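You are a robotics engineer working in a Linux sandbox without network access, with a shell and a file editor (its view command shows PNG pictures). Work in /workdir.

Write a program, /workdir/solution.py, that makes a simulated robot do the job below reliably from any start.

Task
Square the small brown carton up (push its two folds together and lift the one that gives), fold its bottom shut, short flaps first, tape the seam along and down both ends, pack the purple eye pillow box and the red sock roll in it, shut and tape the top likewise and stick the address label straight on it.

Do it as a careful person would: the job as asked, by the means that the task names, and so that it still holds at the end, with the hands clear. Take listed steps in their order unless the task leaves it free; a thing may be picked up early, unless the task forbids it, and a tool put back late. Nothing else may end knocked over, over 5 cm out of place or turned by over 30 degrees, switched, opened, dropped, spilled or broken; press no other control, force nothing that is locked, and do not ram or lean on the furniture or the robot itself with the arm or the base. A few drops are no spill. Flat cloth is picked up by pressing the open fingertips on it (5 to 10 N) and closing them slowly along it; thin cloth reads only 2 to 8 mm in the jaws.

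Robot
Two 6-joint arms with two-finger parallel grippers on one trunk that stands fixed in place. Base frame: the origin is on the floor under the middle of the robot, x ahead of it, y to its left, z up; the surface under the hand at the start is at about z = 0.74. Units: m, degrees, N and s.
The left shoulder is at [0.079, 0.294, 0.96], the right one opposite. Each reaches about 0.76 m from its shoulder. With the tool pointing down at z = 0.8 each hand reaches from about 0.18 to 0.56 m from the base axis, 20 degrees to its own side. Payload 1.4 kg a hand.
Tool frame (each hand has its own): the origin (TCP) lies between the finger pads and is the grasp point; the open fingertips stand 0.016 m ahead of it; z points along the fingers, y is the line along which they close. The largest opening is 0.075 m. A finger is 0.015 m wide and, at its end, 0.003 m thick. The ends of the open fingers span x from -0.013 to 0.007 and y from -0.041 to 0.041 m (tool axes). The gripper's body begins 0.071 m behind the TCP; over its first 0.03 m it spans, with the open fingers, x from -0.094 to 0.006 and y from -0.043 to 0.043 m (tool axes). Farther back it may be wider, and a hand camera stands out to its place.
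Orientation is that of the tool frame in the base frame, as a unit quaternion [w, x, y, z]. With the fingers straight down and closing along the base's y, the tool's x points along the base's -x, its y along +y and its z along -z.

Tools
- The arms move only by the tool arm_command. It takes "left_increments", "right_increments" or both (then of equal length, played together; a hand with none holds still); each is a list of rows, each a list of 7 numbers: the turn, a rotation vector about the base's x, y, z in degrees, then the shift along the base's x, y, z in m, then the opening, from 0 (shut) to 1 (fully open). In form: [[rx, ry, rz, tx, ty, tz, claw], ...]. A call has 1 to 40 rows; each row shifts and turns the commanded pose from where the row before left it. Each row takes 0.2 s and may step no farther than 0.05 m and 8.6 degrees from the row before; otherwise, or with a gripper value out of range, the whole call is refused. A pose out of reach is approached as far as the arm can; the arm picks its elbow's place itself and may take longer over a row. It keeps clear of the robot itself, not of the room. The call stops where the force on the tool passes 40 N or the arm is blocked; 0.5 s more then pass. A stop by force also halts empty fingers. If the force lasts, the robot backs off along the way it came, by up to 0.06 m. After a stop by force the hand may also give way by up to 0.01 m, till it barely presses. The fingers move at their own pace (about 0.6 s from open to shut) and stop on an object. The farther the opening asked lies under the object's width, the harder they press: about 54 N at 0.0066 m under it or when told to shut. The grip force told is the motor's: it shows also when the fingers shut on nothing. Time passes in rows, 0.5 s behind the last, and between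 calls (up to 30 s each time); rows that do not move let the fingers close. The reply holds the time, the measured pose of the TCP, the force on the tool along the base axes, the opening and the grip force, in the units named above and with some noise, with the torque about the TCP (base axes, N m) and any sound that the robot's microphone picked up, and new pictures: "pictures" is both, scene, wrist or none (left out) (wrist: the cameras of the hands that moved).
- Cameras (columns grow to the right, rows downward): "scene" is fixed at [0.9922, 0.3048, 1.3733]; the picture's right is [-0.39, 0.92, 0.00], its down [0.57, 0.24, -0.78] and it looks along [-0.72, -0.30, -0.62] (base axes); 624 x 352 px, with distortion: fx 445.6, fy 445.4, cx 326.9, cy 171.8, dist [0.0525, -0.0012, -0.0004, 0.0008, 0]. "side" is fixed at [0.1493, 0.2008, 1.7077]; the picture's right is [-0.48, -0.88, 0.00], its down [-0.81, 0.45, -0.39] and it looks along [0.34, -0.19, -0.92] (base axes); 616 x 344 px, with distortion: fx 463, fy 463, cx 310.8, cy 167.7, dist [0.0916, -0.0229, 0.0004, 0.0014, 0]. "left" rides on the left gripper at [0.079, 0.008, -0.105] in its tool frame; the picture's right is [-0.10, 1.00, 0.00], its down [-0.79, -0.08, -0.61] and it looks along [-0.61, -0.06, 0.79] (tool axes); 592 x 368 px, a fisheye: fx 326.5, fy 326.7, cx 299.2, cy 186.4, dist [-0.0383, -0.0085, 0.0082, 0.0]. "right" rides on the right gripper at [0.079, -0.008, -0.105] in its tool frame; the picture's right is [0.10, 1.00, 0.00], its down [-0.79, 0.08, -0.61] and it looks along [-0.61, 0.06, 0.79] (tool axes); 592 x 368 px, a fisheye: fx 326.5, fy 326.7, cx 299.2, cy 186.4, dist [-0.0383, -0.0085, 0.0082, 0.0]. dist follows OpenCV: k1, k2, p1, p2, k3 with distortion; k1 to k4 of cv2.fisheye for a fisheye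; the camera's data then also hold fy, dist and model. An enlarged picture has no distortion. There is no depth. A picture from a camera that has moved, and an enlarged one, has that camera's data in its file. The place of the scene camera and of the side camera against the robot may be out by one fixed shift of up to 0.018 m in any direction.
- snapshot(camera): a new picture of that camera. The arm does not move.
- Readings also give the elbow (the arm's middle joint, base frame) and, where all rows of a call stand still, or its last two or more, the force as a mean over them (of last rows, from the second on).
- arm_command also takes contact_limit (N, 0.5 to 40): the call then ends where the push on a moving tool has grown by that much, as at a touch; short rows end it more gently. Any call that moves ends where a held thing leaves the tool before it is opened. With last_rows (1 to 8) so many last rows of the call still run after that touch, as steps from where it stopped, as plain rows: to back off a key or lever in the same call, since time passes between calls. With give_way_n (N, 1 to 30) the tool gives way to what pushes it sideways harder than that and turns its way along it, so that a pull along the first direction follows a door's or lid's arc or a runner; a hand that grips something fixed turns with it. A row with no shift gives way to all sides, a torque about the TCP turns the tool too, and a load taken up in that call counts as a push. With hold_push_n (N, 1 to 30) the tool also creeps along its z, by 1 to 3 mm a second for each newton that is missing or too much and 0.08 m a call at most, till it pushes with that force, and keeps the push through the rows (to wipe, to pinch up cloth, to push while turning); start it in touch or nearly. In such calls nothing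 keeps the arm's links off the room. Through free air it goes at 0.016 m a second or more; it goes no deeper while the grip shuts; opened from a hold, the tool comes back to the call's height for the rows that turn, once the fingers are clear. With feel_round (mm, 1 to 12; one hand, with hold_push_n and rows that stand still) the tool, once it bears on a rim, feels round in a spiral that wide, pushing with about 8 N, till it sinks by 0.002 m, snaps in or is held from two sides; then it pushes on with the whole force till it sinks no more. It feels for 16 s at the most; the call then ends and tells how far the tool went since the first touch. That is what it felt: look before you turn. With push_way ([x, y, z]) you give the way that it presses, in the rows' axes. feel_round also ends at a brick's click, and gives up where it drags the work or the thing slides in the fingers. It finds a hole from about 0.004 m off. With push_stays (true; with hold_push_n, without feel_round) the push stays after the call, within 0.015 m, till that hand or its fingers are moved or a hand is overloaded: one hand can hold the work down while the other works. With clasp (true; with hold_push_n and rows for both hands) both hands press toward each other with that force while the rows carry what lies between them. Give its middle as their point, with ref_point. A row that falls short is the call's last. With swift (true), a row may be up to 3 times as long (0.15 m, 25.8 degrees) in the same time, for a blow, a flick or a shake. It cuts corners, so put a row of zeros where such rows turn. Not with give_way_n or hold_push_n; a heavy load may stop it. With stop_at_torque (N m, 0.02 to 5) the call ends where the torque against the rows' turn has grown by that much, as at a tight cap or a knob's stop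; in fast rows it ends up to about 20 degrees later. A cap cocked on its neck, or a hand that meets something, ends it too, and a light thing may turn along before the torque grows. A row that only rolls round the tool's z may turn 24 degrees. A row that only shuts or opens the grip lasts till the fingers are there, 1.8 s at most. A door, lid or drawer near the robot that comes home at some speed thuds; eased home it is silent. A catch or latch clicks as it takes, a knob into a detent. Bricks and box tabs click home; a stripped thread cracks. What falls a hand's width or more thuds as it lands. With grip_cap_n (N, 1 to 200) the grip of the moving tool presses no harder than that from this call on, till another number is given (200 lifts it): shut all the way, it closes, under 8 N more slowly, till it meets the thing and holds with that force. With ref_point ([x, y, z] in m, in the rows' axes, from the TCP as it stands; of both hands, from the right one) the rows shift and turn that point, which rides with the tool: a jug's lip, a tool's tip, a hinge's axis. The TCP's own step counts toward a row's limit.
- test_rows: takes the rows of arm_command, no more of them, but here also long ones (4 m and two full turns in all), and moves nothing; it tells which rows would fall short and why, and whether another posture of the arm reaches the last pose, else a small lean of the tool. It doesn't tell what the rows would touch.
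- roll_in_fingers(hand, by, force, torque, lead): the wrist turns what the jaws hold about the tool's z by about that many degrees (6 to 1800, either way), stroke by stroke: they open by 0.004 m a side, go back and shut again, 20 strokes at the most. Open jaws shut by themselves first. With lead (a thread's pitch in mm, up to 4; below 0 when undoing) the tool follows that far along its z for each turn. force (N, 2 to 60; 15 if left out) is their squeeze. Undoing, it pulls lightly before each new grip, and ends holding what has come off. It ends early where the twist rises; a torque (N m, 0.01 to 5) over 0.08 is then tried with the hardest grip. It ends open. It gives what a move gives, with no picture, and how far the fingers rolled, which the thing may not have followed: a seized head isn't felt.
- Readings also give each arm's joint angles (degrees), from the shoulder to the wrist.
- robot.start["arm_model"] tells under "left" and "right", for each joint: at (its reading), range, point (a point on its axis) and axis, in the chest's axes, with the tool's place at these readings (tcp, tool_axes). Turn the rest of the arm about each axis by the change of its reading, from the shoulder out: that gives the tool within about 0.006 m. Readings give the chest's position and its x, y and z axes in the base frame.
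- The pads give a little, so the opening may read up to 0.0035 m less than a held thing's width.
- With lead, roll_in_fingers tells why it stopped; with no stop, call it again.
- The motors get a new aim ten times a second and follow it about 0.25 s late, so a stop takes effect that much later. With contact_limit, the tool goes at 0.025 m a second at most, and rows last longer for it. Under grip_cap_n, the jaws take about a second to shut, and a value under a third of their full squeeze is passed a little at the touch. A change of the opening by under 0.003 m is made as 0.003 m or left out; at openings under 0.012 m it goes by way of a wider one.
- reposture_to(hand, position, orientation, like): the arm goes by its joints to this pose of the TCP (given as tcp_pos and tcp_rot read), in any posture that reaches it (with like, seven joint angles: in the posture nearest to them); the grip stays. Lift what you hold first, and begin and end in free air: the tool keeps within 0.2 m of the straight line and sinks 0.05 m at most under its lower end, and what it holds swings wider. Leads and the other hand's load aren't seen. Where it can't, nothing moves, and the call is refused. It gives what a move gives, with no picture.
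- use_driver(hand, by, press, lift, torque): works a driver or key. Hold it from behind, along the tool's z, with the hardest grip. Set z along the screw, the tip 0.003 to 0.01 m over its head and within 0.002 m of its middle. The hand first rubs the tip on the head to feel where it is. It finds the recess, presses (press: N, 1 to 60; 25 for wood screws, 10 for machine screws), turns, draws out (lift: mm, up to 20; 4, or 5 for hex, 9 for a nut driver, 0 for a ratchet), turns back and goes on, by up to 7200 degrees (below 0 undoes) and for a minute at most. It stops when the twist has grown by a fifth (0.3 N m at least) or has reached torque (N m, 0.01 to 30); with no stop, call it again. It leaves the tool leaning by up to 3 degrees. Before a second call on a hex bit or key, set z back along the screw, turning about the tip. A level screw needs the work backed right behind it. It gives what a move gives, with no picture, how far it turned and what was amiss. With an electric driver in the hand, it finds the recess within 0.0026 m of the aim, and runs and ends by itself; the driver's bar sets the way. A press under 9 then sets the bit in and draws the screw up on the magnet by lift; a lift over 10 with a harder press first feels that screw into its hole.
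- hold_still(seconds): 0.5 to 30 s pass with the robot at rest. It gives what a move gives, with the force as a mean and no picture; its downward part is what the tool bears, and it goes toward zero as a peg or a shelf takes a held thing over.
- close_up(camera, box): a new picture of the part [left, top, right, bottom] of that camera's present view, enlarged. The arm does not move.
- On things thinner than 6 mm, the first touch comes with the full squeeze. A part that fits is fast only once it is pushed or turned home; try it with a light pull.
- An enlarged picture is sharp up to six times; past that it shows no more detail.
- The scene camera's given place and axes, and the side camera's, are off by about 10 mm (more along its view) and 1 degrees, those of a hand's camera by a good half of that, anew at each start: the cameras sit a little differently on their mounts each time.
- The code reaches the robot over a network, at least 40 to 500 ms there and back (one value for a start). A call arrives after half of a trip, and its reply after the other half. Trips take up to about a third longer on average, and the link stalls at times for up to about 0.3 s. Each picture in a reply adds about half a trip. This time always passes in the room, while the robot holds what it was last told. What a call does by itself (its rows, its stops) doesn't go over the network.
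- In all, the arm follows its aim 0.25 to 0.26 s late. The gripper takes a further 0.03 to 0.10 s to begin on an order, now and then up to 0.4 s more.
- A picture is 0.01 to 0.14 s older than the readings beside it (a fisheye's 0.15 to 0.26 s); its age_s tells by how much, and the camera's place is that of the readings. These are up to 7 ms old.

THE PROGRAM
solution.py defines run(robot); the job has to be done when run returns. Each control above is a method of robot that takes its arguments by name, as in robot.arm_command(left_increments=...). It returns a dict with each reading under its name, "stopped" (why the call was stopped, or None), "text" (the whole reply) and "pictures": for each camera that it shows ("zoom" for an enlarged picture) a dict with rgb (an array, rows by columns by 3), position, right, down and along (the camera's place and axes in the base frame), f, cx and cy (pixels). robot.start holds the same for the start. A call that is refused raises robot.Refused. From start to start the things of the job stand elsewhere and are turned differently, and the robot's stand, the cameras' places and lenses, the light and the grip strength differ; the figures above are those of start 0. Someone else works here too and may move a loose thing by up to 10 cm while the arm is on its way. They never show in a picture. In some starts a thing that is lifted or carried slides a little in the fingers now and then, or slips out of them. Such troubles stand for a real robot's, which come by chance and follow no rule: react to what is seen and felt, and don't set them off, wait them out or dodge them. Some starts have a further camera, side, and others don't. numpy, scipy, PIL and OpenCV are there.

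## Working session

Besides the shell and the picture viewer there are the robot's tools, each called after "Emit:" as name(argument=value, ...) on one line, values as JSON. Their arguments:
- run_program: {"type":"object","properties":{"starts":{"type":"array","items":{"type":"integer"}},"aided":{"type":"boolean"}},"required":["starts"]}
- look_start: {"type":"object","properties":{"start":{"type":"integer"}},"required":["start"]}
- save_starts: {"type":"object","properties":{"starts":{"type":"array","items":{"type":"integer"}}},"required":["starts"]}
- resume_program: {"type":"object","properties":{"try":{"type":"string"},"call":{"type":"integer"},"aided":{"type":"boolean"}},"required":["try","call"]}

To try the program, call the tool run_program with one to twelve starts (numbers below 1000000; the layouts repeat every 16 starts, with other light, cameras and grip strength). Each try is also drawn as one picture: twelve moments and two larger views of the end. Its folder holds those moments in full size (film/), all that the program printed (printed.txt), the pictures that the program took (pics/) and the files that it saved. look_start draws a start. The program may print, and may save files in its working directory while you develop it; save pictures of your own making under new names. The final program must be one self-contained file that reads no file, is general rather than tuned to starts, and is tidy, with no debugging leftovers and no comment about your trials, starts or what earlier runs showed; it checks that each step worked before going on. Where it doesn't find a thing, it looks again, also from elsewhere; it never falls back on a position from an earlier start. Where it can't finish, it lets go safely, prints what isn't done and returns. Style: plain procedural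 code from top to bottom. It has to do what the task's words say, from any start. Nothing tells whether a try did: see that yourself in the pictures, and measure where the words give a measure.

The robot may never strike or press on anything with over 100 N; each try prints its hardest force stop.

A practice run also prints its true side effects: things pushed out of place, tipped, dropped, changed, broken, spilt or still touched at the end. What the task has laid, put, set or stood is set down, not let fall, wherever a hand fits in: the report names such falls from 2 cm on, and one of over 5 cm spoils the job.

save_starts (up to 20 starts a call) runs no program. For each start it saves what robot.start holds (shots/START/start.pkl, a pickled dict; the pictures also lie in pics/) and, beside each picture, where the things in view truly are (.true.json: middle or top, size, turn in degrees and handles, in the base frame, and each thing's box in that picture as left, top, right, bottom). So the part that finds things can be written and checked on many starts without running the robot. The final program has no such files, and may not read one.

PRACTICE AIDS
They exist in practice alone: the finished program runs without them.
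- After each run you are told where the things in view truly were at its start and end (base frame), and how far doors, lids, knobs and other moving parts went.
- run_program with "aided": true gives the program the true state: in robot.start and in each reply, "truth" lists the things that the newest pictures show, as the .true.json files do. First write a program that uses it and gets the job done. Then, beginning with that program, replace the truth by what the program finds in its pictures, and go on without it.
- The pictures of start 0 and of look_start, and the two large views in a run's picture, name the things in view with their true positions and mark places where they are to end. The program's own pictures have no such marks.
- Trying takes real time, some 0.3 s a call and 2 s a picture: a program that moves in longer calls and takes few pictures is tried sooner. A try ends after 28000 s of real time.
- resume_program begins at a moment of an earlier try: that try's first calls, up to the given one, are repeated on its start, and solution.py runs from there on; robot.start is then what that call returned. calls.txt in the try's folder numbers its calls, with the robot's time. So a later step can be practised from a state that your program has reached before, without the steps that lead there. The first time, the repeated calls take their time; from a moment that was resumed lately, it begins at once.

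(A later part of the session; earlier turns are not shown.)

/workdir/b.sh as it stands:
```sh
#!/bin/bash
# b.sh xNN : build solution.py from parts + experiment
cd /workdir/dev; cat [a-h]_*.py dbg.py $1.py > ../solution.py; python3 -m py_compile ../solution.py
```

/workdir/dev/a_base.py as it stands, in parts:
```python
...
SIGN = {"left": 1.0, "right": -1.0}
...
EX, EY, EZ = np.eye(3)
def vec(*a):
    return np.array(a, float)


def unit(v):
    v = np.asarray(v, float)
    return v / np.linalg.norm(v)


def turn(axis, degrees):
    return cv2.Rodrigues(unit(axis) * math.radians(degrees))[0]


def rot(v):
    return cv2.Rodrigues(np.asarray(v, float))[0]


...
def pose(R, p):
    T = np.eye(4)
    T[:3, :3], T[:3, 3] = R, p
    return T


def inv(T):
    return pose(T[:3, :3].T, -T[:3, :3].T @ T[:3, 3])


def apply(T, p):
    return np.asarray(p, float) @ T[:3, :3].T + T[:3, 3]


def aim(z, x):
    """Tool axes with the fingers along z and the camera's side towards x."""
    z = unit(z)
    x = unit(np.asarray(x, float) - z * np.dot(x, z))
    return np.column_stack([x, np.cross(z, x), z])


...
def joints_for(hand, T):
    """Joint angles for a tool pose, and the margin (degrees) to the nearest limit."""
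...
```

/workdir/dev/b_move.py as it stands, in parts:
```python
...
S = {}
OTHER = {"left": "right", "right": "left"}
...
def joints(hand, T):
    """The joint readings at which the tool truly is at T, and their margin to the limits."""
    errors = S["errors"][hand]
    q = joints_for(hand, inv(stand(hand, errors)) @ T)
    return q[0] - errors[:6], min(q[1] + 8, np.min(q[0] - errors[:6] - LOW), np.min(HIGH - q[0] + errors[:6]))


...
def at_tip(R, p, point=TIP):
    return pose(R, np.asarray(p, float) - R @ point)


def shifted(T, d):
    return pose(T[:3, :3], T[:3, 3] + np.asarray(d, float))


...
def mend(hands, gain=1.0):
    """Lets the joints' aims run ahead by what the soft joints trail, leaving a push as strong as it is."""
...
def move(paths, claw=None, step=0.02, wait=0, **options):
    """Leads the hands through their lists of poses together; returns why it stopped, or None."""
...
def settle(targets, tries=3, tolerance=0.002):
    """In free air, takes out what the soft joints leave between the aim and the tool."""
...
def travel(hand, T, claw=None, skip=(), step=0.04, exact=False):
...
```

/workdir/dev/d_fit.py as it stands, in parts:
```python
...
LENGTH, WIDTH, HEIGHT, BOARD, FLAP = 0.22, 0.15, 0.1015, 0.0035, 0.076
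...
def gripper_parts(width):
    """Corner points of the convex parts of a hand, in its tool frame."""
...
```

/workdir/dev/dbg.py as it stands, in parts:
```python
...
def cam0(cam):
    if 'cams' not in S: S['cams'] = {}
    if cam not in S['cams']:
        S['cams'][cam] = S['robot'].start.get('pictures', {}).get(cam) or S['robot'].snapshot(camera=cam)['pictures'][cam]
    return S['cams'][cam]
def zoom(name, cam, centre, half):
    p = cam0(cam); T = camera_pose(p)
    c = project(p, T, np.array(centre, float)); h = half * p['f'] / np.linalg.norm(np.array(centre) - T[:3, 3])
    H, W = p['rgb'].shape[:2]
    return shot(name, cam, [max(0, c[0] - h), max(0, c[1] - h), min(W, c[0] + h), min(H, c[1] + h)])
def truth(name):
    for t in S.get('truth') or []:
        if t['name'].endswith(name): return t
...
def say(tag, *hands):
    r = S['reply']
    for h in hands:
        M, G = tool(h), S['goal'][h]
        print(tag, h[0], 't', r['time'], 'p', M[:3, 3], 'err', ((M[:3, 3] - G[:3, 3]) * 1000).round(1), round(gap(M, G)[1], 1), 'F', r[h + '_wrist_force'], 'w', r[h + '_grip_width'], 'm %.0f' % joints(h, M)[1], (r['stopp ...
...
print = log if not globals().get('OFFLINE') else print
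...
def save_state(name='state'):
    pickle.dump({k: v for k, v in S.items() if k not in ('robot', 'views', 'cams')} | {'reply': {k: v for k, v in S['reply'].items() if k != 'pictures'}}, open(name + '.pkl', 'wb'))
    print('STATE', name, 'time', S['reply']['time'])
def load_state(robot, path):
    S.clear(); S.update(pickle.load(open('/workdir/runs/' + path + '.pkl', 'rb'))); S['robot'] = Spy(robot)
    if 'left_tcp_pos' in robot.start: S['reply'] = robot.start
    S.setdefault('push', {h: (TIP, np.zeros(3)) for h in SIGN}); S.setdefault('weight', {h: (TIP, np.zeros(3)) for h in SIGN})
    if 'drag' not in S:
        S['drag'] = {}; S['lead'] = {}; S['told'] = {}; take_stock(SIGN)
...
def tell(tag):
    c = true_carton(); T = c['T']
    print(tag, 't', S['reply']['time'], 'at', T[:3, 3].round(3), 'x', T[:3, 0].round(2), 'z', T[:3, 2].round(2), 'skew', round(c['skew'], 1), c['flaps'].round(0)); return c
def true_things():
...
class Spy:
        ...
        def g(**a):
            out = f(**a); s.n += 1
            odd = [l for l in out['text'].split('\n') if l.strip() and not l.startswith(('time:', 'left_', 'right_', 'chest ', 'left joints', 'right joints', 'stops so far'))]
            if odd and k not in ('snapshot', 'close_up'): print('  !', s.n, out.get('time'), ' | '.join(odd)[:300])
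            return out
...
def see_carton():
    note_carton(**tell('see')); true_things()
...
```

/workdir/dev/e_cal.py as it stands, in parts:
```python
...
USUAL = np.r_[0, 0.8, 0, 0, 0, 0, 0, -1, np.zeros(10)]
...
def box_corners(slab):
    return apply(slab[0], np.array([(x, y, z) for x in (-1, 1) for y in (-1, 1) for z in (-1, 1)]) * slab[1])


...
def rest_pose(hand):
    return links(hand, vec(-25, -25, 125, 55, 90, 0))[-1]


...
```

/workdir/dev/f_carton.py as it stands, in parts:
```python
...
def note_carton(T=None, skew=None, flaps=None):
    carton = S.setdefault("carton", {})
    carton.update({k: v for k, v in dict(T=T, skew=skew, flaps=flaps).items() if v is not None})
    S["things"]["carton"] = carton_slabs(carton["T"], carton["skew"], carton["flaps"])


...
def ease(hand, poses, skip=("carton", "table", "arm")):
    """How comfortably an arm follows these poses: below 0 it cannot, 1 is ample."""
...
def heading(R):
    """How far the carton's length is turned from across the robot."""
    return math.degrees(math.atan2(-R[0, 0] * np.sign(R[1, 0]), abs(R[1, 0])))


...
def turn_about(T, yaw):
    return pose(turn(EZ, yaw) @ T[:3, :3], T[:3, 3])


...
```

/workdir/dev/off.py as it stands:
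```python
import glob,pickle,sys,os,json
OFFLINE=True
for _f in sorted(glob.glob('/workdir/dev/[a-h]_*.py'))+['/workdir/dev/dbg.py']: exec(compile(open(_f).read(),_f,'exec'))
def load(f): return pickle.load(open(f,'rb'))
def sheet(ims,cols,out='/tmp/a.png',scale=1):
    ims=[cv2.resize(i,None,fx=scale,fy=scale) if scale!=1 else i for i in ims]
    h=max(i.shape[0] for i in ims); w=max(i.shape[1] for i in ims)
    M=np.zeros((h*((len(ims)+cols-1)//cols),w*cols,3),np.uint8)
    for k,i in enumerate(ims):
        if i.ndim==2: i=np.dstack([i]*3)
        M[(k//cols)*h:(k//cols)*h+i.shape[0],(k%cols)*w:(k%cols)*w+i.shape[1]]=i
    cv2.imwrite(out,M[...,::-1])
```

```bash
cd /workdir; for f in x24 x26 x27 x28 x30 x31 x32; do echo "## $f"; cat dev/$f.py; done
```

```text
## x24
def press_pose(along, lean, depth):
    T=S['carton']['T']; f=T[:3,0]*np.sign(T[1,0]); top=T[:3,3]+EZ*(HEIGHT/2+BOARD)
    R=aim(-EZ*math.cos(math.radians(lean))-f*math.sin(math.radians(lean)), f)
    return at_tip(R, top+f*along-EZ*depth)
def run(robot):
    load_state(robot,'037_start0/state'); cam0('scene'); see_carton(); c=S['carton']['T'][:3,3]+(0,0,0.07)
    fold_short(154); see_carton(); save_state('short'); S['film']=1
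    ways=fold_long(); S['film']=0; save_state('long')
    relax(ways); move({h:w(70,0.005)[0] for h,w in ways.items()}); move({h:w(40,0.02)[0] for h,w in ways.items()}); see_carton(); zoom(20,'scene',c,0.2)
    save_state('half')
    if min(S['carton']['flaps'][[0,2]])<40: return
    travel('right',rest_pose('right'))
    P=lambda d,w: (press_pose(0.05,20,d),w)
    travel('left',*P(-0.075,1.0),exact=True); say('over','left')
    follow({'left':P},((-0.04,1.0),(-0.03,0.9),(-0.02,0.8),(-0.01,0.7),(-0.005,0.65),(0.0,0.6),(0.003,0.6),(0.003,0.6))); say('pressed','left')
    zoom(21,'scene',c,0.2); see_carton(); save_state('pressed')
## x26
ROLLER=vec(0.141,-0.0495,0)
def gun_at(p,f,g):
    f=unit(f); u=-EZ*math.cos(math.radians(g))-f*math.sin(math.radians(g)); w=np.cross(EZ,f); R=np.column_stack([u,np.cross(w,u),w])
    return pose(R,np.array(p)-R@ROLLER)
def gunpose():
    t=truth('tape gun'); return pose(turn(EZ,t['yaw']),t['centre'])
def run(robot):
    load_state(robot,'046_start0/pressed'); cam0('scene'); cam0('side'); S['things'].pop('gun')
    G=pose(turn(EZ,5),(0.459,-0.448,0.769))
    b=math.radians(20); H=pose(aim((math.sin(b),0,-math.cos(b)),-EX),vec(-0.055,-0.0165,-0.007))
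    T=G@H; travel('right',backed(T,0.09),0.8,exact=True)
    move({'right':T},step=0.015); settle({'right':T})
    move({},{'right':0},wait=4)
    G=pose(turn(EZ,60),(0.48,-0.46,0.769)); P=G@H
    move({'right':[shifted(T,(0,0,0.07)),shifted(P,(0,0,0.07)),shifted(P,(0,0,0.01))]},step=0.015); say('park','right')
    move({},{'right':0.8},wait=3); move({'right':backed(P,0.1)})
    zoom(0,'side',G[:3,3],0.2); print(truth('tape gun')); G=gunpose()
    b=math.radians(15); H=pose(aim((math.sin(b),0,-math.cos(b)),EX),vec(-0.045,-0.0165,-0.007))
    T=G@H; print(joints('right',T)); travel('right',backed(T,0.09),0.8,exact=True)
    move({'right':T},step=0.015); settle({'right':T}); say('at','right')
    move({},{'right':0},wait=4); H=inv(G)@tool('right')
    move({'right':shifted(T,(0,0,0.15))},step=0.015); say('up','right')
    S['load']['right']=np.array([np.r_[apply(inv(H),c),r] for c,r in (((0.035,0.009,0),0.062),((0.141,-0.05,0),0.03),((-0.14,-0.016,0),0.025))])
    T=S['carton']['T']; f=T[:3,0]*np.sign(T[1,0]); top=T[:3,3]+EZ*(HEIGHT/2+BOARD/2)
    for g in (-60,-40,-20,0): print(g,joints('right',gun_at(top-f*0.16-EZ*0.04,f,g)@H))
    A=gun_at(top-f*0.16-EZ*0.04,f,-20)@H
    travel('right',A,exact=True); say('vert','right')
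    S['H']=H; zoom(1,'scene',top-f*0.12+(0,0,0.05),0.2); print(truth('tape gun'), (tool('right')@inv(H))[:3,3]); zoom(2,'scene',top-f*0.15-EZ*0.04,0.06); save_state()
## x27
ROLLER=vec(0.141,-0.0495,0)
def gun_at(p,f,g):
    f=unit(f); u=-EZ*math.cos(math.radians(g))-f*math.sin(math.radians(g)); w=np.cross(EZ,f); R=np.column_stack([u,np.cross(w,u),w])
    return pose(R,np.array(p)-R@ROLLER)
def run(robot):
    load_state(robot,'047_start0/state'); cam0('scene'); cam0('side'); H=S['H']; R='right'; pr=apply(inv(H),ROLLER)
    T=S['carton']['T']; f=T[:3,0]*np.sign(T[1,0]); top=T[:3,3]+EZ*(HEIGHT/2+BOARD/2); w=np.cross(EZ,f); n=[0]; A=np.c_[f,w,EZ]
    S['weight'][R]=(apply(inv(H),(0.025,0,-0.005)),4.5*EZ); relax([R])
    def go(s,z,g,F=(0,0,0),pic=False,step=0.006,gain=0.8):
        mend([R],gain); push(R,A@F,pr)
        move({R:gun_at(top+f*s+EZ*z,f,g)@H},step=step)
        G=tool(R)@inv(H); r=apply(G,ROLLER)-top; c=true_carton(); t=truth('tape gun')
        print(S['robot'].n,(round(s,3),round(z,3),g),'roller',(r@A*1000).round(0),'g',round(math.degrees(math.atan2(-G[:3,0]@f,-G[2,0]))),'F',(np.array(S['reply']['right_wrist_force'])@A).round(0),'C',((c['T'][:3,3]-T[:3,3])@A*1000).round(0),c['flaps'][[0,2]].round(0),'slip',t and ((t['centre']-G[:3,3])@A*1000).round(0),S['lead'][R].round(1))
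        if pic: zoom(n[0],'scene',top+f*(s*0.6)+EZ*0.01,0.12); n[0]+=1
    push('left',-8*EZ); move({'left':S['goal']['left']}); say('left','left')
    for k in range(3): go(-0.145,-0.045,-50,step=0.02,gain=1 if k else 0)
    go(-0.128,-0.045,-50); go(-0.128,-0.045,-50,(4,0,0),gain=0); go(-0.128,-0.045,-50,(7,0,0),1)
    for z in (-0.033,-0.021,-0.01): go(-0.128,z,-50,(7,0,0))
    go(-0.128,-0.003,-45,(2,0,0),1); go(-0.122,0.014,-30); go(-0.1,0.016,-10,pic=1); go(-0.1,0.011,-10); go(-0.1,0.011,-10,(0,0,-4),gain=0); go(-0.1,0.011,-10,(0,0,-8),1)
    for s in (-0.088,-0.076,-0.064,-0.052): go(s,0.011,-10,(0,0,-8))
    zoom(n[0],'scene',top+f*(-0.06),0.12); zoom(20,'side',top+f*(-0.06),0.15); save_state()
## x28
ROLLER=vec(0.141,-0.0495,0)
def gun_at(p,f,g):
    f=unit(f); u=-EZ*math.cos(math.radians(g))-f*math.sin(math.radians(g)); w=np.cross(EZ,f); R=np.column_stack([u,np.cross(w,u),w])
    return pose(R,np.array(p)-R@ROLLER)
def run(robot):
    load_state(robot,'052_start0/state'); cam0('scene'); cam0('side'); H=S['H']; R='right'; pr=apply(inv(H),ROLLER)
    T=S['carton']['T']; f=T[:3,0]*np.sign(T[1,0]); top=T[:3,3]+EZ*(HEIGHT/2+BOARD/2); w=np.cross(EZ,f); n=[0]; A=np.c_[f,w,EZ]
    balls=[(0.0355+0.03*math.cos(a),0.009+0.03*math.sin(a),0,0.033) for a in np.arange(6)*math.pi/3]+[(0.1,-0.025,0,0.03),(0.141,-0.0495,0.012,0.016),(0.141,-0.0495,-0.012,0.016)]+[(u,-0.0165,0,0.02) for u in np.arange(-0.14,-0.02,0.025)]
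    S['load']['right']=np.array([np.r_[apply(inv(H),b[:3]),b[3]] for b in balls])
    def go(s,z,g,F=(0,0,0),pic=False,step=0.006,gain=0.8):
        mend([R],gain); push(R,A@F,pr)
        move({R:gun_at(top+f*s+EZ*z,f,g)@H},step=step)
        G=tool(R)@inv(H); r=apply(G,ROLLER)-top; c=true_carton(); t=truth('tape gun')
        print(S['robot'].n,(round(s,3),round(z,3),g),'roller',(r@A*1000).round(0),'g',round(math.degrees(math.atan2(-G[:3,0]@f,-G[2,0]))),'F',(np.array(S['reply']['right_wrist_force'])@A).round(0),'C',((c['T'][:3,3]-T[:3,3])@A*1000).round(0),c['flaps'][[0,2]].round(0),'slip',t and ((t['centre']-G[:3,3])@A*1000).round(0),S['lead'][R].round(1))
        if pic: zoom(n[0],'scene',top+f*(s*0.6)+EZ*0.01,0.14); n[0]+=1
    push('left'); move({'left':S['goal']['left']}); relax(['left']); move({'left':shifted(S['goal']['left'],0.04*EZ-0.02*w)})
    d=turn(EZ,-75)@EX; z=d*math.sin(math.radians(50))-EZ*math.cos(math.radians(50))
    P=at_tip(turn(z,150)@aim(z,EZ),top+f*0.04-w*0.058+0.002*EZ)
    note_carton(flaps=[90]*4+[0]*4)
    travel('left',shifted(P,0.025*EZ),0.0,exact=True); move({'left':P},step=0.008); push('left',-6*EZ); move({'left':P}); mend(['left'],0.8); push('left',-12*EZ); move({'left':P}); say('left','left')
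    for s,g in zip(np.arange(-0.04,0.105,0.018),(-10,-10,-5,0,5,10,18,26,34)): go(s,0.008,g,(0,0,-8),s>0.1)
    save_state('end')
    go(0.113,0.009,42,(0,0,-3)); go(0.127,0.008,52); go(0.129,-0.008,56,pic=1); go(0.125,-0.012,56,(-4,0,0)); go(0.124,-0.012,56,(-7,0,0))
    for z in (-0.025,-0.038,-0.05,-0.062): go(0.124,z,56,(-7,0,0))
    save_state('down')
    go(0.124,-0.062,48,(-7,0,0),1); go(0.124,-0.062,41,(-7,0,0)); go(0.126,-0.062,35,(-7,0,0),1); go(0.128,-0.062,30,(-7,0,0),1)
    go(0.135,-0.062,30); go(0.16,-0.03,30,pic=1,step=0.012); go(0.16,0.05,10,pic=1,step=0.012)
    save_state()
## x30
ROLLER=vec(0.141,-0.0495,0)
def gun_at(p,f,g):
    f=unit(f); u=-EZ*math.cos(math.radians(g))-f*math.sin(math.radians(g)); w=np.cross(EZ,f); R=np.column_stack([u,np.cross(w,u),w])
    return pose(R,np.array(p)-R@ROLLER)
def run(robot):
    load_state(robot,'054_start0/state'); cam0('scene'); cam0('side'); H=S['H']; R='right'; pr=apply(inv(H),ROLLER)
    T=S['carton']['T']; f=T[:3,0]*np.sign(T[1,0]); top=T[:3,3]+EZ*(HEIGHT/2+BOARD/2); w=np.cross(EZ,f); n=[0]; A=np.c_[f,w,EZ]
    balls=[(0.0355+0.03*math.cos(a),0.009+0.03*math.sin(a),0,0.033) for a in np.arange(6)*math.pi/3]+[(0.1,-0.025,0,0.03),(0.141,-0.0495,0.012,0.016),(0.141,-0.0495,-0.012,0.016)]+[(u,-0.0165,0,0.02) for u in np.arange(-0.14,-0.02,0.025)]
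    S['load']['right']=np.array([np.r_[apply(inv(H),b[:3]),b[3]] for b in balls])
    def go(s,z,g,F=(0,0,0),pic=False,step=0.006,gain=0.8):
        mend([R],gain); push(R,A@F,pr)
        move({R:gun_at(top+f*s+EZ*z,f,g)@H},step=step)
        G=tool(R)@inv(H); r=apply(G,ROLLER)-top; c=true_carton(); t=truth('tape gun')
        print(S['robot'].n,(round(s,3),round(z,3),g),'roller',(r@A*1000).round(0),'g',round(math.degrees(math.atan2(-G[:3,0]@f,-G[2,0]))),'F',(np.array(S['reply']['right_wrist_force'])@A).round(0),'C',((c['T'][:3,3]-T[:3,3])@A*1000).round(0),c['flaps'][[0,2]].round(0),'slip',t and ((t['centre']-G[:3,3])@A*1000).round(0),S['lead'][R].round(1))
        if pic: zoom(n[0],'scene',top+f*(s*0.6)+EZ*0.01,0.14); n[0]+=1
    go(0.14,-0.05,60); relax([R]); go(0.16,0.03,30,step=0.015,gain=0)
    push('left'); move({'left':S['goal']['left']}); relax(['left']); move({'left':shifted(S['goal']['left'],0.04*EZ-0.02*w)})
    note_carton(flaps=[90]*4+[0]*4)
    G=pose(turn(EZ,60),(0.48,-0.46,0.769)); P=G@H
    travel(R,shifted(P,0.06*EZ)); move({R:shifted(P,0.004*EZ)},step=0.012); S['weight'][R]=(TIP,np.zeros(3)); move({R:P}); move({},{R:0.8},wait=3); S['load'][R]=None; move({R:backed(P,0.1)})
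    zoom(0,'side',G[:3,3],0.2); print(truth('tape gun'))
    save_state('parked')
    def view(h,target,eye):
        best=[]
        for roll in range(0,360,20):
            z=unit(target-eye); C=pose(turn(z,roll)@aim(z,EZ)@turn(EX,-14),eye); T=C@inv(mount(h,S['errors'][h])); q,m=joints(h,T)
            if m>5: best.append((min(m/20,clearance(h,q)/0.03),roll,T))
        b=max(best); print(h,b[:2]); travel(h,b[2],1.0); shot(h,h)
    view('left',top+f*0.113-0.03*EZ,top+f*0.26+0.09*EZ-0.05*w)
    view('right',top-f*0.113-0.03*EZ,top-f*0.22+0.09*EZ+0.12*w)
    zoom(1,'scene',top,0.2)
## x31
ROLLER=vec(0.141,-0.0495,0)
def gun_at(p,f,g):
    f=unit(f); u=-EZ*math.cos(math.radians(g))-f*math.sin(math.radians(g)); w=np.cross(EZ,f); R=np.column_stack([u,np.cross(w,u),w])
    return pose(R,np.array(p)-R@ROLLER)
def run(robot):
    load_state(robot,'053_start0/end'); cam0('scene'); cam0('side'); H=S['H']; R='right'; pr=apply(inv(H),ROLLER)
    T=S['carton']['T']; f=T[:3,0]*np.sign(T[1,0]); top=T[:3,3]+EZ*(HEIGHT/2+BOARD/2); w=np.cross(EZ,f); n=[0]; A=np.c_[f,w,EZ]
    balls=[(0.0355+0.03*math.cos(a),0.009+0.03*math.sin(a),0,0.033) for a in np.arange(6)*math.pi/3]+[(0.1,-0.025,0,0.03),(0.141,-0.0495,0.012,0.016),(0.141,-0.0495,-0.012,0.016)]+[(u,-0.0165,0,0.02) for u in np.arange(-0.14,-0.02,0.025)]
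    S['load']['right']=np.array([np.r_[apply(inv(H),b[:3]),b[3]] for b in balls])
    def go(s,z,g,F=(0,0,0),pic=False,step=0.006,gain=0.8):
        mend([R],gain); push(R,A@F,pr)
        move({R:gun_at(top+f*s+EZ*z,f,g)@H},step=step)
        G=tool(R)@inv(H); r=apply(G,ROLLER)-top; c=true_carton(); t=truth('tape gun')
        print(S['robot'].n,(round(s,3),round(z,3),g),'roller',(r@A*1000).round(0),'g',round(math.degrees(math.atan2(-G[:3,0]@f,-G[2,0]))),'F',(np.array(S['reply']['right_wrist_force'])@A).round(0),'C',((c['T'][:3,3]-T[:3,3])@A*1000).round(0),c['flaps'][[0,2]].round(0),'slip',t and ((t['centre']-G[:3,3])@A*1000).round(0),S['lead'][R].round(1))
        if pic: shot(n[0],'left'); n[0]+=1
    push('left',-15*EZ+2*f); move({'left':S['goal']['left']})
    go(0.1,0.008,45,(0,0,-4)); go(0.104,0.014,58); go(0.13,0.012,68); go(0.132,-0.008,72);  go(0.13,-0.022,72,pic=1); go(0.125,-0.022,72); go(0.124,-0.022,72,(-4,0,0))
    for z in (-0.034,-0.046,-0.058,-0.068): go(0.124,z,72,(-4,0,0))
    save_state('down')
    for g in (66,60,54,48,42,36):
        go(0.124,-0.068,g,(-4,0,0))
        if 'snap' in S['reply']['text']: break
    go(0.14,-0.068,g); relax([R]); go(0.16,0.03,30,step=0.015,gain=0)
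    push('left'); move({'left':S['goal']['left']}); relax(['left']); move({'left':shifted(S['goal']['left'],0.04*EZ-0.02*w)})
    note_carton(flaps=[90]*4+[0]*4)
    G=pose(turn(EZ,60),(0.48,-0.46,0.769)); P=G@H
    travel(R,shifted(P,0.06*EZ)); move({R:shifted(P,0.004*EZ)},step=0.012); S['weight'][R]=(TIP,np.zeros(3)); move({R:P}); move({},{R:0.8},wait=3); S['load'][R]=None; move({R:backed(P,0.1)})
    save_state('parked')
    def view(h,target,eye):
        best=[]
        for roll in range(0,360,20):
            z=unit(target-eye); C=pose(turn(z,roll)@aim(z,EZ)@turn(EX,-14),eye); T=C@inv(mount(h,S['errors'][h])); q,m=joints(h,T)
            if m>5: best.append((min(m/20,clearance(h,q)/0.03),roll,T))
        b=max(best); print(h,b[:2]); travel(h,b[2],1.0); shot(h,h)
    view('left',top+f*0.113-0.03*EZ,top+f*0.26+0.09*EZ-0.05*w)
## x32
def run(robot):
    load_state(robot,'056_start0/parked'); cam0('scene'); cam0('side'); see_carton(); c=S['carton']['T'][:3,3]
    travel('left',rest_pose('left'))
    swivel(-3); see_carton(); print(heading(S['carton']['T'])); zoom(0,'scene',c,0.25); save_state('swivelled')
    roll_over(0.16); see_carton(); zoom(1,'scene',c,0.25); save_state('tipped')
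    stand_up([((52,0.43,-0.05),0),((45,0.43,-0.05),-0.2)]); see_carton(); zoom(2,'scene',c,0.25); save_state()
```

```bash
cd /workdir; cat runs/060_start0/log.txt | cut -c1-260 | head -30; ls runs | tail -5; cat shots/0/pics/*scene*.true.json | python3 -c "
import json,sys
d=json.load(sys.stdin)
for t in (d if isinstance(d,list) else d.get('things',d)): print(t)" | cut -c1-260 | head -40
```

```text
see t 555.5 at [ 0.436 -0.049  0.792] x [-0.8   0.61  0.  ] z [0. 0. 1.] skew 87.7 [90. 90. 90. 90.  2.  1.  1.  0.]
{'name': 'purple eye pillow box', 'centre': [0.338, 0.28, 0.758], 'size': [0.052, 0.125, 0.036], 'yaw': -84.0, 'tilt': 0, 'foot_top_z': [0.74, 0.776]} {'name': 'red sock roll', 'centre': [0.37, -0.32, 0.76], 'size': [0.052, 0.116, 0.04], 'yaw': -86.0, 'tilt': 
pack box [np.float64(-3.72), np.float64(-3.72), -2.56, -2.89]
grip l t 569.2 p [0.3115 0.2773 0.7742] err [-1.3 -0.1 -1.7] 0.4 F [-1.5, 0.3, 0.5] w 0.051 m 49 
up l t 570.7 p [0.3135 0.2776 0.8525] err [ 0.7  0.2 -3.5] 0.9 F [-1.1, -0.9, -3.0] w 0.051 m 32 
  ! 13 574.9 left hand out of reach, approached as far as the arm can: row 17 (row 17: joint 4 at its end (1 is at the shoulder); short by 0.013 m and 1.0 degrees)
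0.15 l t 579.7 p [ 0.4441 -0.09    0.9474] err [ 46.  -31.8   6.6] 16.7 F [-6.1, 5.6, -4.5] w 0.051 m 13 
 t 579.7 at [ 0.436 -0.049  0.792] x [-0.8   0.61  0.  ] z [0. 0. 1.] skew 87.7 [90. 90. 90. 90.  2.  1.  1.  0.]
{'name': 'purple eye pillow box', 'centre': [0.466, -0.07, 0.931], 'size': [0.052, 0.125, 0.036], 'yaw': -37.0, 'tilt': 16, 'foot_top_z': [0.907, 0.956]}
0.11 l t 581.8 p [ 0.4012 -0.0485  0.9042] err [3.  9.8 3.4] 1.6 F [2.3, -2.4, 0.6] w 0.051 m 3 
 t 581.8 at [ 0.436 -0.049  0.792] x [-0.8   0.61  0.  ] z [0. 0. 1.] skew 87.7 [90. 90. 90. 90.  2.  1.  1.  0.]
{'name': 'purple eye pillow box', 'centre': [0.417, -0.028, 0.888], 'size': [0.052, 0.125, 0.036], 'yaw': -37.0, 'tilt': 1, 'foot_top_z': [0.868, 0.908]}
0.07 l t 583.8 p [ 0.3785 -0.0289  0.8777] err [-19.6  29.3  16.9] 7.8 F [8.4, -6.4, 4.0] w 0.051 m 2 
 t 583.8 at [ 0.436 -0.049  0.792] x [-0.8   0.61  0.  ] z [0. 0. 1.] skew 87.7 [90. 90. 90. 90.  1.  1.  1.  0.]
{'name': 'purple eye pillow box', 'centre': [0.394, -0.008, 0.862], 'size': [0.052, 0.125, 0.036], 'yaw': -37.0, 'tilt': 8, 'foot_top_z': [0.839, 0.886]}
0.035 l t 585.9 p [ 0.383  -0.0326  0.8719] err [-15.1  25.7  46.1] 5.0 F [-3.0, 2.9, 16.6] w 0.051 m 9 
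 t 585.9 at [ 0.436 -0.048  0.793] x [-0.8   0.61 -0.  ] z [0.   0.01 1.  ] skew 87.7 [90. 90. 90. 90.  1.  1.  1.  0.]
{'name': 'purple eye pillow box', 'centre': [0.398, -0.01, 0.859], 'size': [0.052, 0.125, 0.036], 'yaw': -36.0, 'tilt': 5, 'foot_top_z': [0.836, 0.881]}
0.015 l t 587.7 p [ 0.3965 -0.0441  0.8693] err [-1.7 14.1 63.5] 2.6 F [0.8, -0.5, 24.2] w 0.0513 m 16 
 t 587.7 at [ 0.447 -0.057  0.793] x [-0.8   0.61 -0.  ] z [0. 0. 1.] skew 87.7 [90. 90. 90. 90.  1.  1.  1.  0.]
{'name': 'purple eye pillow box', 'centre': [0.414, -0.022, 0.857], 'size': [0.052, 0.125, 0.036], 'yaw': -36.0, 'tilt': 2, 'foot_top_z': [0.836, 0.877]}
  ! 33 589.6 stopped in row 1 (left hand): the arm was blocked (hand on something outside); the commanded pose is now the measured one
056_start0
057_start0
058_start0
059_start0
060_start0
{'name': 'small brown carton', 'centre': [0.44, 0.015, 0.742], 'size': [0.22, 0.101, 0.004], 'yaw': -90.0, 'tilt': 0, 'foot_top_z': [0.74, 0.743], 'box': [277, 219, 375, 259]}
{'name': 'purple eye pillow box', 'centre': [0.338, 0.28, 0.758], 'size': [0.052, 0.125, 0.036], 'yaw': -84.0, 'tilt': 0, 'foot_top_z': [0.74, 0.776], 'box': [444, 189, 481, 250]}
{'name': 'small brown carton inside', 'top': [0.395, 0.015, 0.818], 'size': [0.208, 0.138], 'yaw': -90.0}
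{'name': 'red sock roll', 'centre': [0.37, -0.32, 0.76], 'size': [0.052, 0.116, 0.04], 'yaw': -86.0, 'tilt': 0, 'foot_top_z': [0.74, 0.78], 'box': [164, 136, 210, 174]}
{'name': 'address label', 'centre': [0.52, 0.305, 0.815], 'size': [0.076, 0.114, 0.0], 'yaw': -90.0, 'tilt': 0, 'foot_top_z': [0.814, 0.816], 'box': [430, 242, 498, 316]}
{'name': 'small brown carton back bottom flap', 'centre': [0.351, -0.135, 0.751], 'handles': [[0.321, -0.171, 0.751]], 'moves': 'turns', 'axis': [0.0, -1.0, 0.0], 'pivot': [0.389, -0.135, 0.751], 'now': 0.0, 'shut_open': [90.0, 0.0], 'box': [213, 151, 318, 196
{'name': 'small brown carton back wall', 'centre': [0.44, -0.135, 0.751], 'moves': 'turns', 'axis': [-1.0, 0.0, 0.0], 'pivot': [0.44, -0.245, 0.749], 'now': 178.0, 'shut_open': [90.0, 0.0], 'box': [181, 170, 304, 231]}
{'name': 'small brown carton front bottom flap', 'centre': [0.351, 0.015, 0.742], 'handles': [[0.321, 0.051, 0.742]], 'moves': 'turns', 'axis': [0.0, 1.0, 0.0], 'pivot': [0.389, 0.015, 0.742], 'now': 0.0, 'shut_open': [90.0, 0.0], 'box': [303, 178, 384, 219]}
{'name': 'small brown carton left bottom flap', 'centre': [0.355, 0.05, 0.748], 'handles': [[0.325, 0.026, 0.749]], 'moves': 'turns', 'axis': [0.0, -1.0, 0.03], 'pivot': [0.393, 0.05, 0.748], 'now': 0.0, 'shut_open': [90.0, 0.0], 'box': [304, 176, 384, 219]}
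{'name': 'small brown carton left wall', 'centre': [0.44, 0.05, 0.748], 'moves': 'turns', 'axis': [-1.0, 0.0, 0.0], 'pivot': [0.44, -0.025, 0.749], 'now': 2.0, 'shut_open': [90.0, 0.0], 'box': [280, 197, 374, 256]}
{'name': 'label feeder', 'centre': [0.546, 0.305, 0.777], 'size': [0.12, 0.118, 0.075], 'yaw': -90.0, 'tilt': 0, 'foot_top_z': [0.74, 0.815], 'box': [405, 250, 512, 355]}
{'name': 'small brown carton back top flap', 'centre': [0.529, -0.135, 0.751], 'handles': [[0.559, -0.135, 0.751]], 'moves': 'turns', 'axis': [0.0, 1.0, 0.0], 'pivot': [0.491, -0.135, 0.751], 'now': 0.0, 'shut_open': [90.0, 0.0], 'box': [156, 199, 278, 260]}
{'name': 'small brown carton right top flap', 'centre': [0.525, -0.17, 0.744], 'handles': [[0.555, -0.17, 0.744]], 'moves': 'turns', 'axis': [0.0, -1.0, 0.03], 'pivot': [0.487, -0.17, 0.744], 'now': -0.0, 'shut_open': [90.0, 0.0], 'box': [178, 232, 225, 249]}
{'name': 'small brown carton left top flap', 'centre': [0.525, 0.05, 0.748], 'handles': [[0.555, 0.05, 0.748]], 'moves': 'turns', 'axis': [0.0, 1.0, -0.03], 'pivot': [0.487, 0.05, 0.748], 'now': 0.0, 'shut_open': [90.0, 0.0], 'box': [261, 228, 354, 288]}
{'name': 'small brown carton front top flap', 'centre': [0.529, 0.015, 0.742], 'handles': [[0.559, 0.015, 0.742]], 'moves': 'turns', 'axis': [0.0, -1.0, 0.0], 'pivot': [0.491, 0.015, 0.742], 'now': 0.0, 'shut_open': [90.0, 0.0], 'box': [225, 232, 353, 291]}
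{'name': 'red tape gun', 'centre': [0.459, -0.448, 0.769], 'size': [0.307, 0.125, 0.058], 'yaw': 5.0, 'tilt': 0, 'foot_top_z': [0.74, 0.798], 'handles': [[0.367, -0.473, 0.769]], 'box': [25, 116, 153, 209]}
```

```bash
cd /workdir
cat > dev/t25.py <<'E'
from off import *
print('lean needed for J4 margin 6 (rows z, cols r), roll 90 / roll 0')
for roll in (90,0):
  for z in (0.77,0.82,0.87,0.92,0.96,1.0):
    row=[]
    for r in (0.3,0.35,0.4,0.45,0.5,0.55):
        for lean in range(-30,60):
            zz=vec(math.sin(math.radians(lean)),0,-math.cos(math.radians(lean)))
            T=pose(turn(zz,roll)@aim(zz,-EX),(0.06+r,0.3,z))
            if joints_for('left',T)[1]>6: break
        row.append(lean)
    print(roll,z,row)
E
cd dev; python3 t25.py; cd ..; python3 - <<'E'
from PIL import Image
import glob
print(glob.glob('/workdir/runs/060_start0/*'))
E
```

```text
lean needed for J4 margin 6 (rows z, cols r), roll 90 / roll 0
90 0.77 [-30, -30, -24, -15, -5, 7]
90 0.82 [-30, -27, -19, -12, -3, 9]
90 0.87 [-26, -20, -14, -7, 0, 11]
90 0.92 [-17, -13, -7, -2, 5, 15]
90 0.96 [-9, -6, -2, 3, 10, 19]
90 1.0 [-1, 1, 5, 9, 15, 24]
0 0.77 [-30, -27, -18, -7, 5, 17]
0 0.82 [-30, -23, -14, -5, 7, 19]
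0 0.87 [-24, -17, -9, -1, 10, 22]
0 0.92 [-15, -9, -3, 4, 14, 26]
0 0.96 [-8, -3, 3, 9, 19, 30]
0 1.0 [1, 4, 9, 15, 24, 34]
['/workdir/runs/060_start0/log.txt', '/workdir/runs/060_start0/film', '/workdir/runs/060_start0/calls.txt', '/workdir/runs/060_start0/solution.py', '/workdir/runs/060_start0/printed.txt', '/workdir/runs/060_start0/z_box0.pkl', '/workdir/runs/060_start0/z_box0.png', '/workdir/runs/060_start0/pics', '/workdir/runs/060_start0/film.png']
```

```bash
cd /workdir
cat > dev/h_pack.py <<'E'


# ---------------------------------------------------------------- packing

SIZES = dict(box=vec(0.125, 0.052, 0.036), sock=vec(0.116, 0.052, 0.04))


def seam():
    """The frame of the upper seam: x along it towards the robot's left, z up, origin in its middle."""
    T = S["carton"]["T"]
    along = unit(T[:3, 0] * (1, 1, 0)) * np.sign(T[1, 0])
    middle = np.mean([slab[0][:3, 3] for slab in S["things"]["carton"][:4]], 0)
    return pose(np.column_stack([along, np.cross(EZ, along), EZ]), middle + EZ * (HEIGHT + BOARD) / 2)


def skin(parts):
    """Points on the edges of convex parts."""
    t = np.linspace(0, 1, 6)[:, None, None]
    pairs = [np.array(list(itertools.combinations(p, 2))) for p in parts]
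    return np.unique(np.vstack([(p[:, 0] * t + p[:, 1] * (1 - t)).reshape(-1, 3) for p in pairs]).round(3), axis=0)


def room_inside(points):
    """How far points, in the seam's frame, keep from the walls and the upright flaps."""
    inside = np.minimum(LENGTH / 2 - np.abs(points[:, 0]), WIDTH / 2 - np.abs(points[:, 1]))
    return np.maximum(inside, points[:, 2] - FLAP).min()


def plan_pack(hand, name, side):
    """The grip on a thing, in its frame, and the hand's poses from its place in the carton up and out."""
    A, F, size = S["items"][name], seam(), SIZES[name]
    shell = skin(gripper_parts(size[1] + 0.01))
    options = []
    for end, tilt, offset, lean in itertools.product((1, -1), range(-30, 31, 5), np.arange(-0.04, 0.041, 0.008), (10, 15)):
        K = at_tip(turn(EY, tilt) @ aim(-EZ, EX), (offset, 0, -0.002), vec(0, 0, 0.016))
        rise = size[2] / 2 + size[1] / 2 * math.sin(math.radians(lean)) - HEIGHT + BOARD
        B = pose(turn(EX, side * lean) @ turn(EZ, 90 - 90 * end), (-0.034, side * 0.032, rise))
        free = room_inside(apply(B @ K, shell))
        if free > 0:
            grips = [(min(joints(hand, shifted(G @ K, z * EZ))[1] for z in (0, 0.05)), G) for G in (A, turn_about(A, 180))]
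            margin, G = max(grips, key=lambda g: g[0])
            rating = min(free / 0.012, (min(margin, joints(hand, F @ B @ K)[1]) - 4) / 10)
            options.append((rating - abs(offset) * 4 - lean / 100, G, K, B))
    best = (0, None, None, None)
    for rating, G, K, B in sorted(options, key=lambda o: -o[0])[:6]:
        points, way = np.vstack([apply(K, shell), skin([box_corners((np.eye(4), size / 2))])]), [B]
        for _ in range(8):
            steps = []
            for d in itertools.product((0, -1, 1), repeat=4):
                T = pose(rot(np.radians((3 * d[0], 3 * d[1], 0))) @ way[-1][:3, :3], way[-1][:3, 3] + (0.007 * d[2], 0.005 * d[3], 0.024))
                fit = min(room_inside(apply(T, points)) / 0.012, (joints(hand, F @ T @ K)[1] - 4) / 10, 1.3)
                steps.append((fit - 0.02 * np.abs(d).sum(), T))
            fit, T = max(steps, key=lambda s: s[0])
            rating, way = min(rating, fit), way + [T]
        if ease(hand, [G @ K, shifted(G @ K, 0.05 * EZ)], ("table", "arm", name)) > 0:
            best = max(best, (rating, G, K, [F @ T @ K for T in way]), key=lambda b: b[0])
    return best
E
cat > dev/t26.py <<'E'
from off import *
import time
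def layout(n):
    tr=[]
    for f in glob.glob(f'/workdir/shots/{n}/pics/*.true.json'):
        d=json.load(open(f)); tr+= d if isinstance(d,list) else d.get('things',d)
    S.clear(); S.update(claw={h:1.0 for h in SIGN},load={h:None for h in SIGN},errors={h:USUAL.copy() for h in SIGN},things={},goal={h:rest_pose(h) for h in SIGN},truth=list({t['name']:t for t in tr}.values()))
    true_things()
    S['items']={n:pose(turn(EZ,t['yaw']+90),t['centre']) for n,t in (('box',truth('pillow box')),('sock',truth('sock roll'))) if t}
if __name__=='__main__':
  for n in range(16):
    layout(n)
    out=[]
    for x,y in ((0.40,-0.05),(0.44,-0.05),(0.48,-0.05)):
        S['things'].pop('leaflet',None)
        note_carton(pose(turn(EZ,90+52),(x,y,0.792)),90,[90]*4+[0]*4)
        for h,name,side in (('left','box',1),('right','sock',-1)):
            if name not in S['items']: continue
            t=time.time(); r,G,K,way=plan_pack(h,name,side)
            out.append((round(r,2),K is not None and (round(math.degrees(math.asin(K[0,2]))),round(K[0,3]*1000))))
    print(n,{k:(v[:2,3].round(2).tolist(),round(heading(v))) for k,v in S['items'].items()},out,round(time.time()-t,1))
E
cd dev; python3 t26.py
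```

```text
0 {'box': ([0.34, 0.28], -84), 'sock': ([0.37, -0.32], -86)} [(np.float64(0.25), (-10, 11)), (np.float64(0.25), (-10, 11)), (np.float64(0.24), (-15, 4)), (np.float64(0.25), (-10, 11)), (np.float64(0.05), (-25, -9)), (np.float64(0.25), (-10, 11))] 0.6
1 {'box': ([0.43, 0.22], -6), 'sock': ([0.42, -0.3], -84)} [(np.float64(0.25), (-10, 11)), (np.float64(0.25), (-10, 11)), (np.float64(0.24), (-15, 4)), (np.float64(0.25), (-10, 11)), (np.float64(0.05), (-25, -9)), (np.float64(0.25), (-10, 11))] 0.6
2 {'box': ([0.36, 0.34], -88), 'sock': ([0.37, -0.18], -87)} [(np.float64(0.25), (-10, 11)), (0, False), (np.float64(0.24), (-15, 4)), (0, False), (np.float64(0.05), (-25, -9)), (0, False)] 0.7
3 {'box': ([0.37, 0.35], -47), 'sock': ([0.46, -0.2], 86)} [(np.float64(0.25), (-10, 11)), (np.float64(0.21), (0, -32)), (np.float64(0.24), (-15, 4)), (0, False), (np.float64(0.05), (-25, -9)), (0, False)] 0.6
4 {'box': ([0.4, 0.3], 74), 'sock': ([0.37, -0.32], -86)} [(np.float64(0.25), (-10, 11)), (np.float64(0.25), (-10, 11)), (np.float64(0.24), (-15, 4)), (np.float64(0.25), (-10, 11)), (np.float64(0.05), (-25, -9)), (np.float64(0.25), (-10, 11))] 0.6
5 {'box': ([0.43, 0.28], 1), 'sock': ([0.44, -0.25], 72)} [(0, False), (np.float64(0.21), (0, -32)), (0, False), (np.float64(0.25), (-10, 11)), (0, False), (np.float64(0.25), (-10, 11))] 0.6
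6 {'box': ([0.33, 0.36], -37), 'sock': ([0.35, -0.27], 75)} [(np.float64(0.25), (-10, 11)), (np.float64(0.25), (-10, 11)), (np.float64(0.24), (-15, 4)), (np.float64(0.25), (-10, 11)), (np.float64(0.05), (-25, -9)), (np.float64(0.25), (-10, 11))] 0.6
7 {'box': ([0.54, 0.47], 68), 'sock': ([0.5, -0.16], 71)} [(np.float64(0.25), (-10, 11)), (0, False), (np.float64(0.24), (-15, 4)), (0, False), (np.float64(0.05), (-25, -9)), (0, False)] 0.6
8 {'box': ([0.33, 0.27], -22), 'sock': ([0.33, -0.27], -74)} [(np.float64(0.25), (-10, 11)), (np.float64(0.25), (-10, 11)), (np.float64(0.24), (-15, 4)), (np.float64(0.25), (-10, 11)), (np.float64(0.05), (-25, -9)), (np.float64(0.25), (-10, 11))] 0.6
9 {'box': ([0.37, 0.39], 14), 'sock': ([0.39, -0.14], 81)} [(np.float64(0.25), (-10, 11)), (0, False), (np.float64(0.24), (-15, 4)), (0, False), (np.float64(0.05), (-25, -9)), (0, False)] 0.6
10 {'box': ([0.33, 0.25], 46), 'sock': ([0.47, -0.28], -69)} [(np.float64(0.25), (-10, 11)), (np.float64(0.25), (-10, 11)), (np.float64(0.24), (-15, 4)), (np.float64(0.25), (-10, 11)), (0, False), (np.float64(0.25), (-10, 11))] 0.6
11 {'box': ([0.39, 0.29], 25), 'sock': ([0.4, -0.26], -85)} [(np.float64(0.25), (-10, 11)), (np.float64(0.25), (-10, 11)), (np.float64(0.24), (-15, 4)), (np.float64(0.25), (-10, 11)), (np.float64(0.05), (-25, -9)), (np.float64(0.25), (-10, 11))] 0.6
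12 {'box': ([0.52, 0.32], -89), 'sock': ([0.38, -0.16], 64)} [(np.float64(0.25), (-10, 11)), (0, False), (np.float64(0.24), (-15, 4)), (0, False), (np.float64(0.05), (-25, -9)), (0, False)] 0.6
13 {'box': ([0.31, 0.26], -11), 'sock': ([0.46, -0.31], -52)} [(np.float64(0.25), (-10, 11)), (np.float64(0.25), (-10, 11)), (np.float64(0.24), (-15, 4)), (np.float64(0.25), (-10, 11)), (np.float64(0.05), (-25, -9)), (np.float64(0.25), (-10, 11))] 0.6
14 {'box': ([0.42, 0.46], -27), 'sock': ([0.41, -0.16], 87)} [(np.float64(0.25), (-10, 11)), (0, False), (np.float64(0.24), (-15, 4)), (0, False), (np.float64(0.05), (-25, -9)), (0, False)] 0.6
15 {'box': ([0.31, 0.28], 47), 'sock': ([0.43, -0.25], -85)} [(np.float64(0.25), (-10, 11)), (0, False), (np.float64(0.24), (-15, 4)), (0, False), (np.float64(0.05), (-25, -9)), (np.float64(0.25), (-10, 11))] 0.6
```

```bash
cd /workdir; cat >> dev/h_pack.py <<'E'


def pack(hand, name, side):
    """Lays a thing lengthwise in the carton, to one side and towards its far end."""
    rating, G, K, way = plan_pack(hand, name, side)
    print("pack", name, rating, K[:3, 2:].T, [(apply(inv(seam()), T[:3, 3]) * 1000).round().tolist() for T in way])
    travel(OTHER[hand], rest_pose(OTHER[hand]))
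    travel(hand, shifted(G @ K, 0.05 * EZ), 1.0, exact=True)
    move({hand: G @ K}, step=0.01)
    settle({hand: G @ K})
    move({}, {hand: 0.0}, wait=6, grip_cap_n=12)
    say("grip", hand)
    width = S["reply"][hand + "_grip_width"]
    S["things"].pop(name)
    S["load"][hand] = np.array([np.r_[apply(inv(K), (x, 0, 0)), 0.03] for x in (-0.042, -0.014, 0.014, 0.042)])
    move({hand: shifted(G @ K, 0.05 * EZ)})
    say("up", hand)
    travel(hand, way[-1], exact=True)
    zoom(name + "0", "scene", seam()[:3, 3] + 0.08 * EZ, 0.16)
    for T in way[-2::-1]:
        mend([hand], 0.7)
        move({hand: T}, step=0.01)
        say("", hand)
    tell("in"); print(truth(name if name != "sock" else "sock roll"))
    zoom(name + "1", "scene", seam()[:3, 3] + 0.08 * EZ, 0.16)
    move({}, {hand: (width + 0.008) / 0.075}, wait=3, grip_cap_n=200)
    S["load"][hand] = None
    move({hand: way[1:]}, step=0.012)
    tell("out"); print(truth(name if name != "sock" else "sock roll"))
    travel(hand, rest_pose(hand))
    zoom(name + "2", "side", seam()[:3, 3], 0.16)
E
cat > dev/x34.py <<'E'
def run(robot):
    load_state(robot,'058_start0/state'); cam0('scene'); cam0('side'); see_carton()
    S['items']={n:pose(turn(EZ,t['yaw']+90),t['centre']) for n,t in (('box',truth('pillow box')),('sock',truth('sock roll')))}
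    pack('left','box',1); see_carton(); S['things'].pop('box',None)
    pack('right','sock',-1); see_carton(); S['things'].pop('box',None); S['things'].pop('sock',None)
    print(truth('pillow box'),truth('sock roll'))
    save_state()
E
./b.sh x34
```

```text
(no output)
```

Emit:
resume_program(try="058_start0", call=531, aided=true)

```text
start 0: the program ran to its end; ended at 649 s after 71 calls; force stops 0; side effects: none; picture: runs/061_start0/film.png
truly, at the start (base frame, m): small brown carton middle [0.44, 0.015, 0.742], turned -90.0 degrees; purple eye pillow box middle [0.338, 0.28, 0.758], turned -84.0 degrees; small brown carton inside top [0.395, 0.015, 0.818], turned -90.0 degrees; red sock roll middle [0.37, -0.32, 0.76], turned -86.0 degrees; address label middle [0.52, 0.305, 0.815], turned -90.0 degrees; small brown carton back bottom flap middle [0.351, -0.135, 0.751], turned to 0.0 degrees (shut 90.0, open 0.0); small brown carton back wall middle [0.44, -0.135, 0.751], turned to 178.0 degrees (shut 90.0, open 0.0); small brown carton front bottom flap middle [0.351, 0.015, 0.742], turned to 0.0 degrees (shut 90.0, open 0.0); small brown carton left bottom flap middle [0.355, 0.05, 0.748], turned to 0.0 degrees (shut 90.0, open 0.0); small brown carton left wall middle [0.44, 0.05, 0.748], turned to 2.0 degrees (shut 90.0, open 0.0); label feeder middle [0.546, 0.305, 0.777], turned -90.0 degrees; small brown carton back top flap middle [0.529, -0.135, 0.751], turned to 0.0 degrees (shut 90.0, open 0.0); small brown carton right top flap middle [0.525, -0.17, 0.744], turned to -0.0 degrees (shut 90.0, open 0.0); small brown carton left top flap middle [0.525, 0.05, 0.748], turned to 0.0 degrees (shut 90.0, open 0.0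); small brown carton front top flap middle [0.529, 0.015, 0.742], turned to 0.0 degrees (shut 90.0, open 0.0); red tape gun middle [0.459, -0.448, 0.769], turned 5.0 degrees
truly, at the end (base frame, m): small brown carton middle [0.483, 0.011, 0.792], turned -38.0 degrees; purple eye pillow box middle [0.442, -0.095, 0.765], turned -124.0 degrees; small brown carton inside top [0.436, -0.05, 0.748], turned -38.0 degrees; red sock roll middle [0.485, -0.044, 0.767], turned -125.0 degrees; address label middle [0.52, 0.305, 0.815], turned -90.0 degrees; red tape gun middle [0.479, -0.463, 0.769], turned 60.0 degrees; small brown carton back top flap middle [0.394, -0.114, 0.881], turned to 1.0 degrees (shut 90.0, open 0.0); small brown carton back wall middle [0.393, -0.115, 0.792], turned to 92.3 degrees (shut 90.0, open 0.0); label feeder middle [0.546, 0.305, 0.777], turned -90.0 degrees; small brown carton right top flap middle [0.527, -0.121, 0.877], turned to -0.5 degrees (shut 90.0, open 0.0); small brown carton left top flap middle [0.35, 0.016, 0.877], turned to 1.2 degrees (shut 90.0, open 0.0); small brown carton back bottom flap middle [0.417, -0.084, 0.742], turned to 90.2 degrees (shut 90.0, open 0.0); small brown carton right wall middle [0.527, -0.121, 0.792], turned to 87.7 degrees (shut 90.0, open 0.0); small brown carton left wall middle [0.35, 0.016, 0.792], turned to 87.7 degrees (shut 90.0, open 0.0); small brown carton right bottom flap middle [0.496, -0.098, 0.746], turned to 89.9 degrees (shut 90.0, open 0.0)
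truly, parts that move: small brown carton back bottom flap turns from 90 (shut) to 0 (open) degrees: 0 at the start, 0 to 90.2 on the way, 90.2 at the end; small brown carton back wall turns from 90 (shut) to 0 (open) degrees: 178 at the start, 92.3 to 178 on the way, 92.3 at the end; small brown carton front bottom flap turns from 90 (shut) to 0 (open) degrees: 0 at the start, 0 to 90.1 on the way, 90.1 at the end; small brown carton left bottom flap turns from 90 (shut) to 0 (open) degrees: 0 at the start, 0 to 89.9 on the way, 89.9 at the end; small brown carton left wall turns from 90 (shut) to 0 (open) degrees: 2 at the start, 2 to 87.7 on the way, 87.7 at the end; small brown carton back top flap turns from 90 (shut) to 0 (open) degrees: 0 at the start, 0 to 1 on the way, 1 at the end; small brown carton right top flap turns from 90 (shut) to 0 (open) degrees: -0 at the start, -0.6 to -0 on the way, -0.5 at the end; small brown carton left top flap turns from 90 (shut) to 0 (open) degrees: 0 at the start, 0 to 1.2 on the way, 1.2 at the end
```

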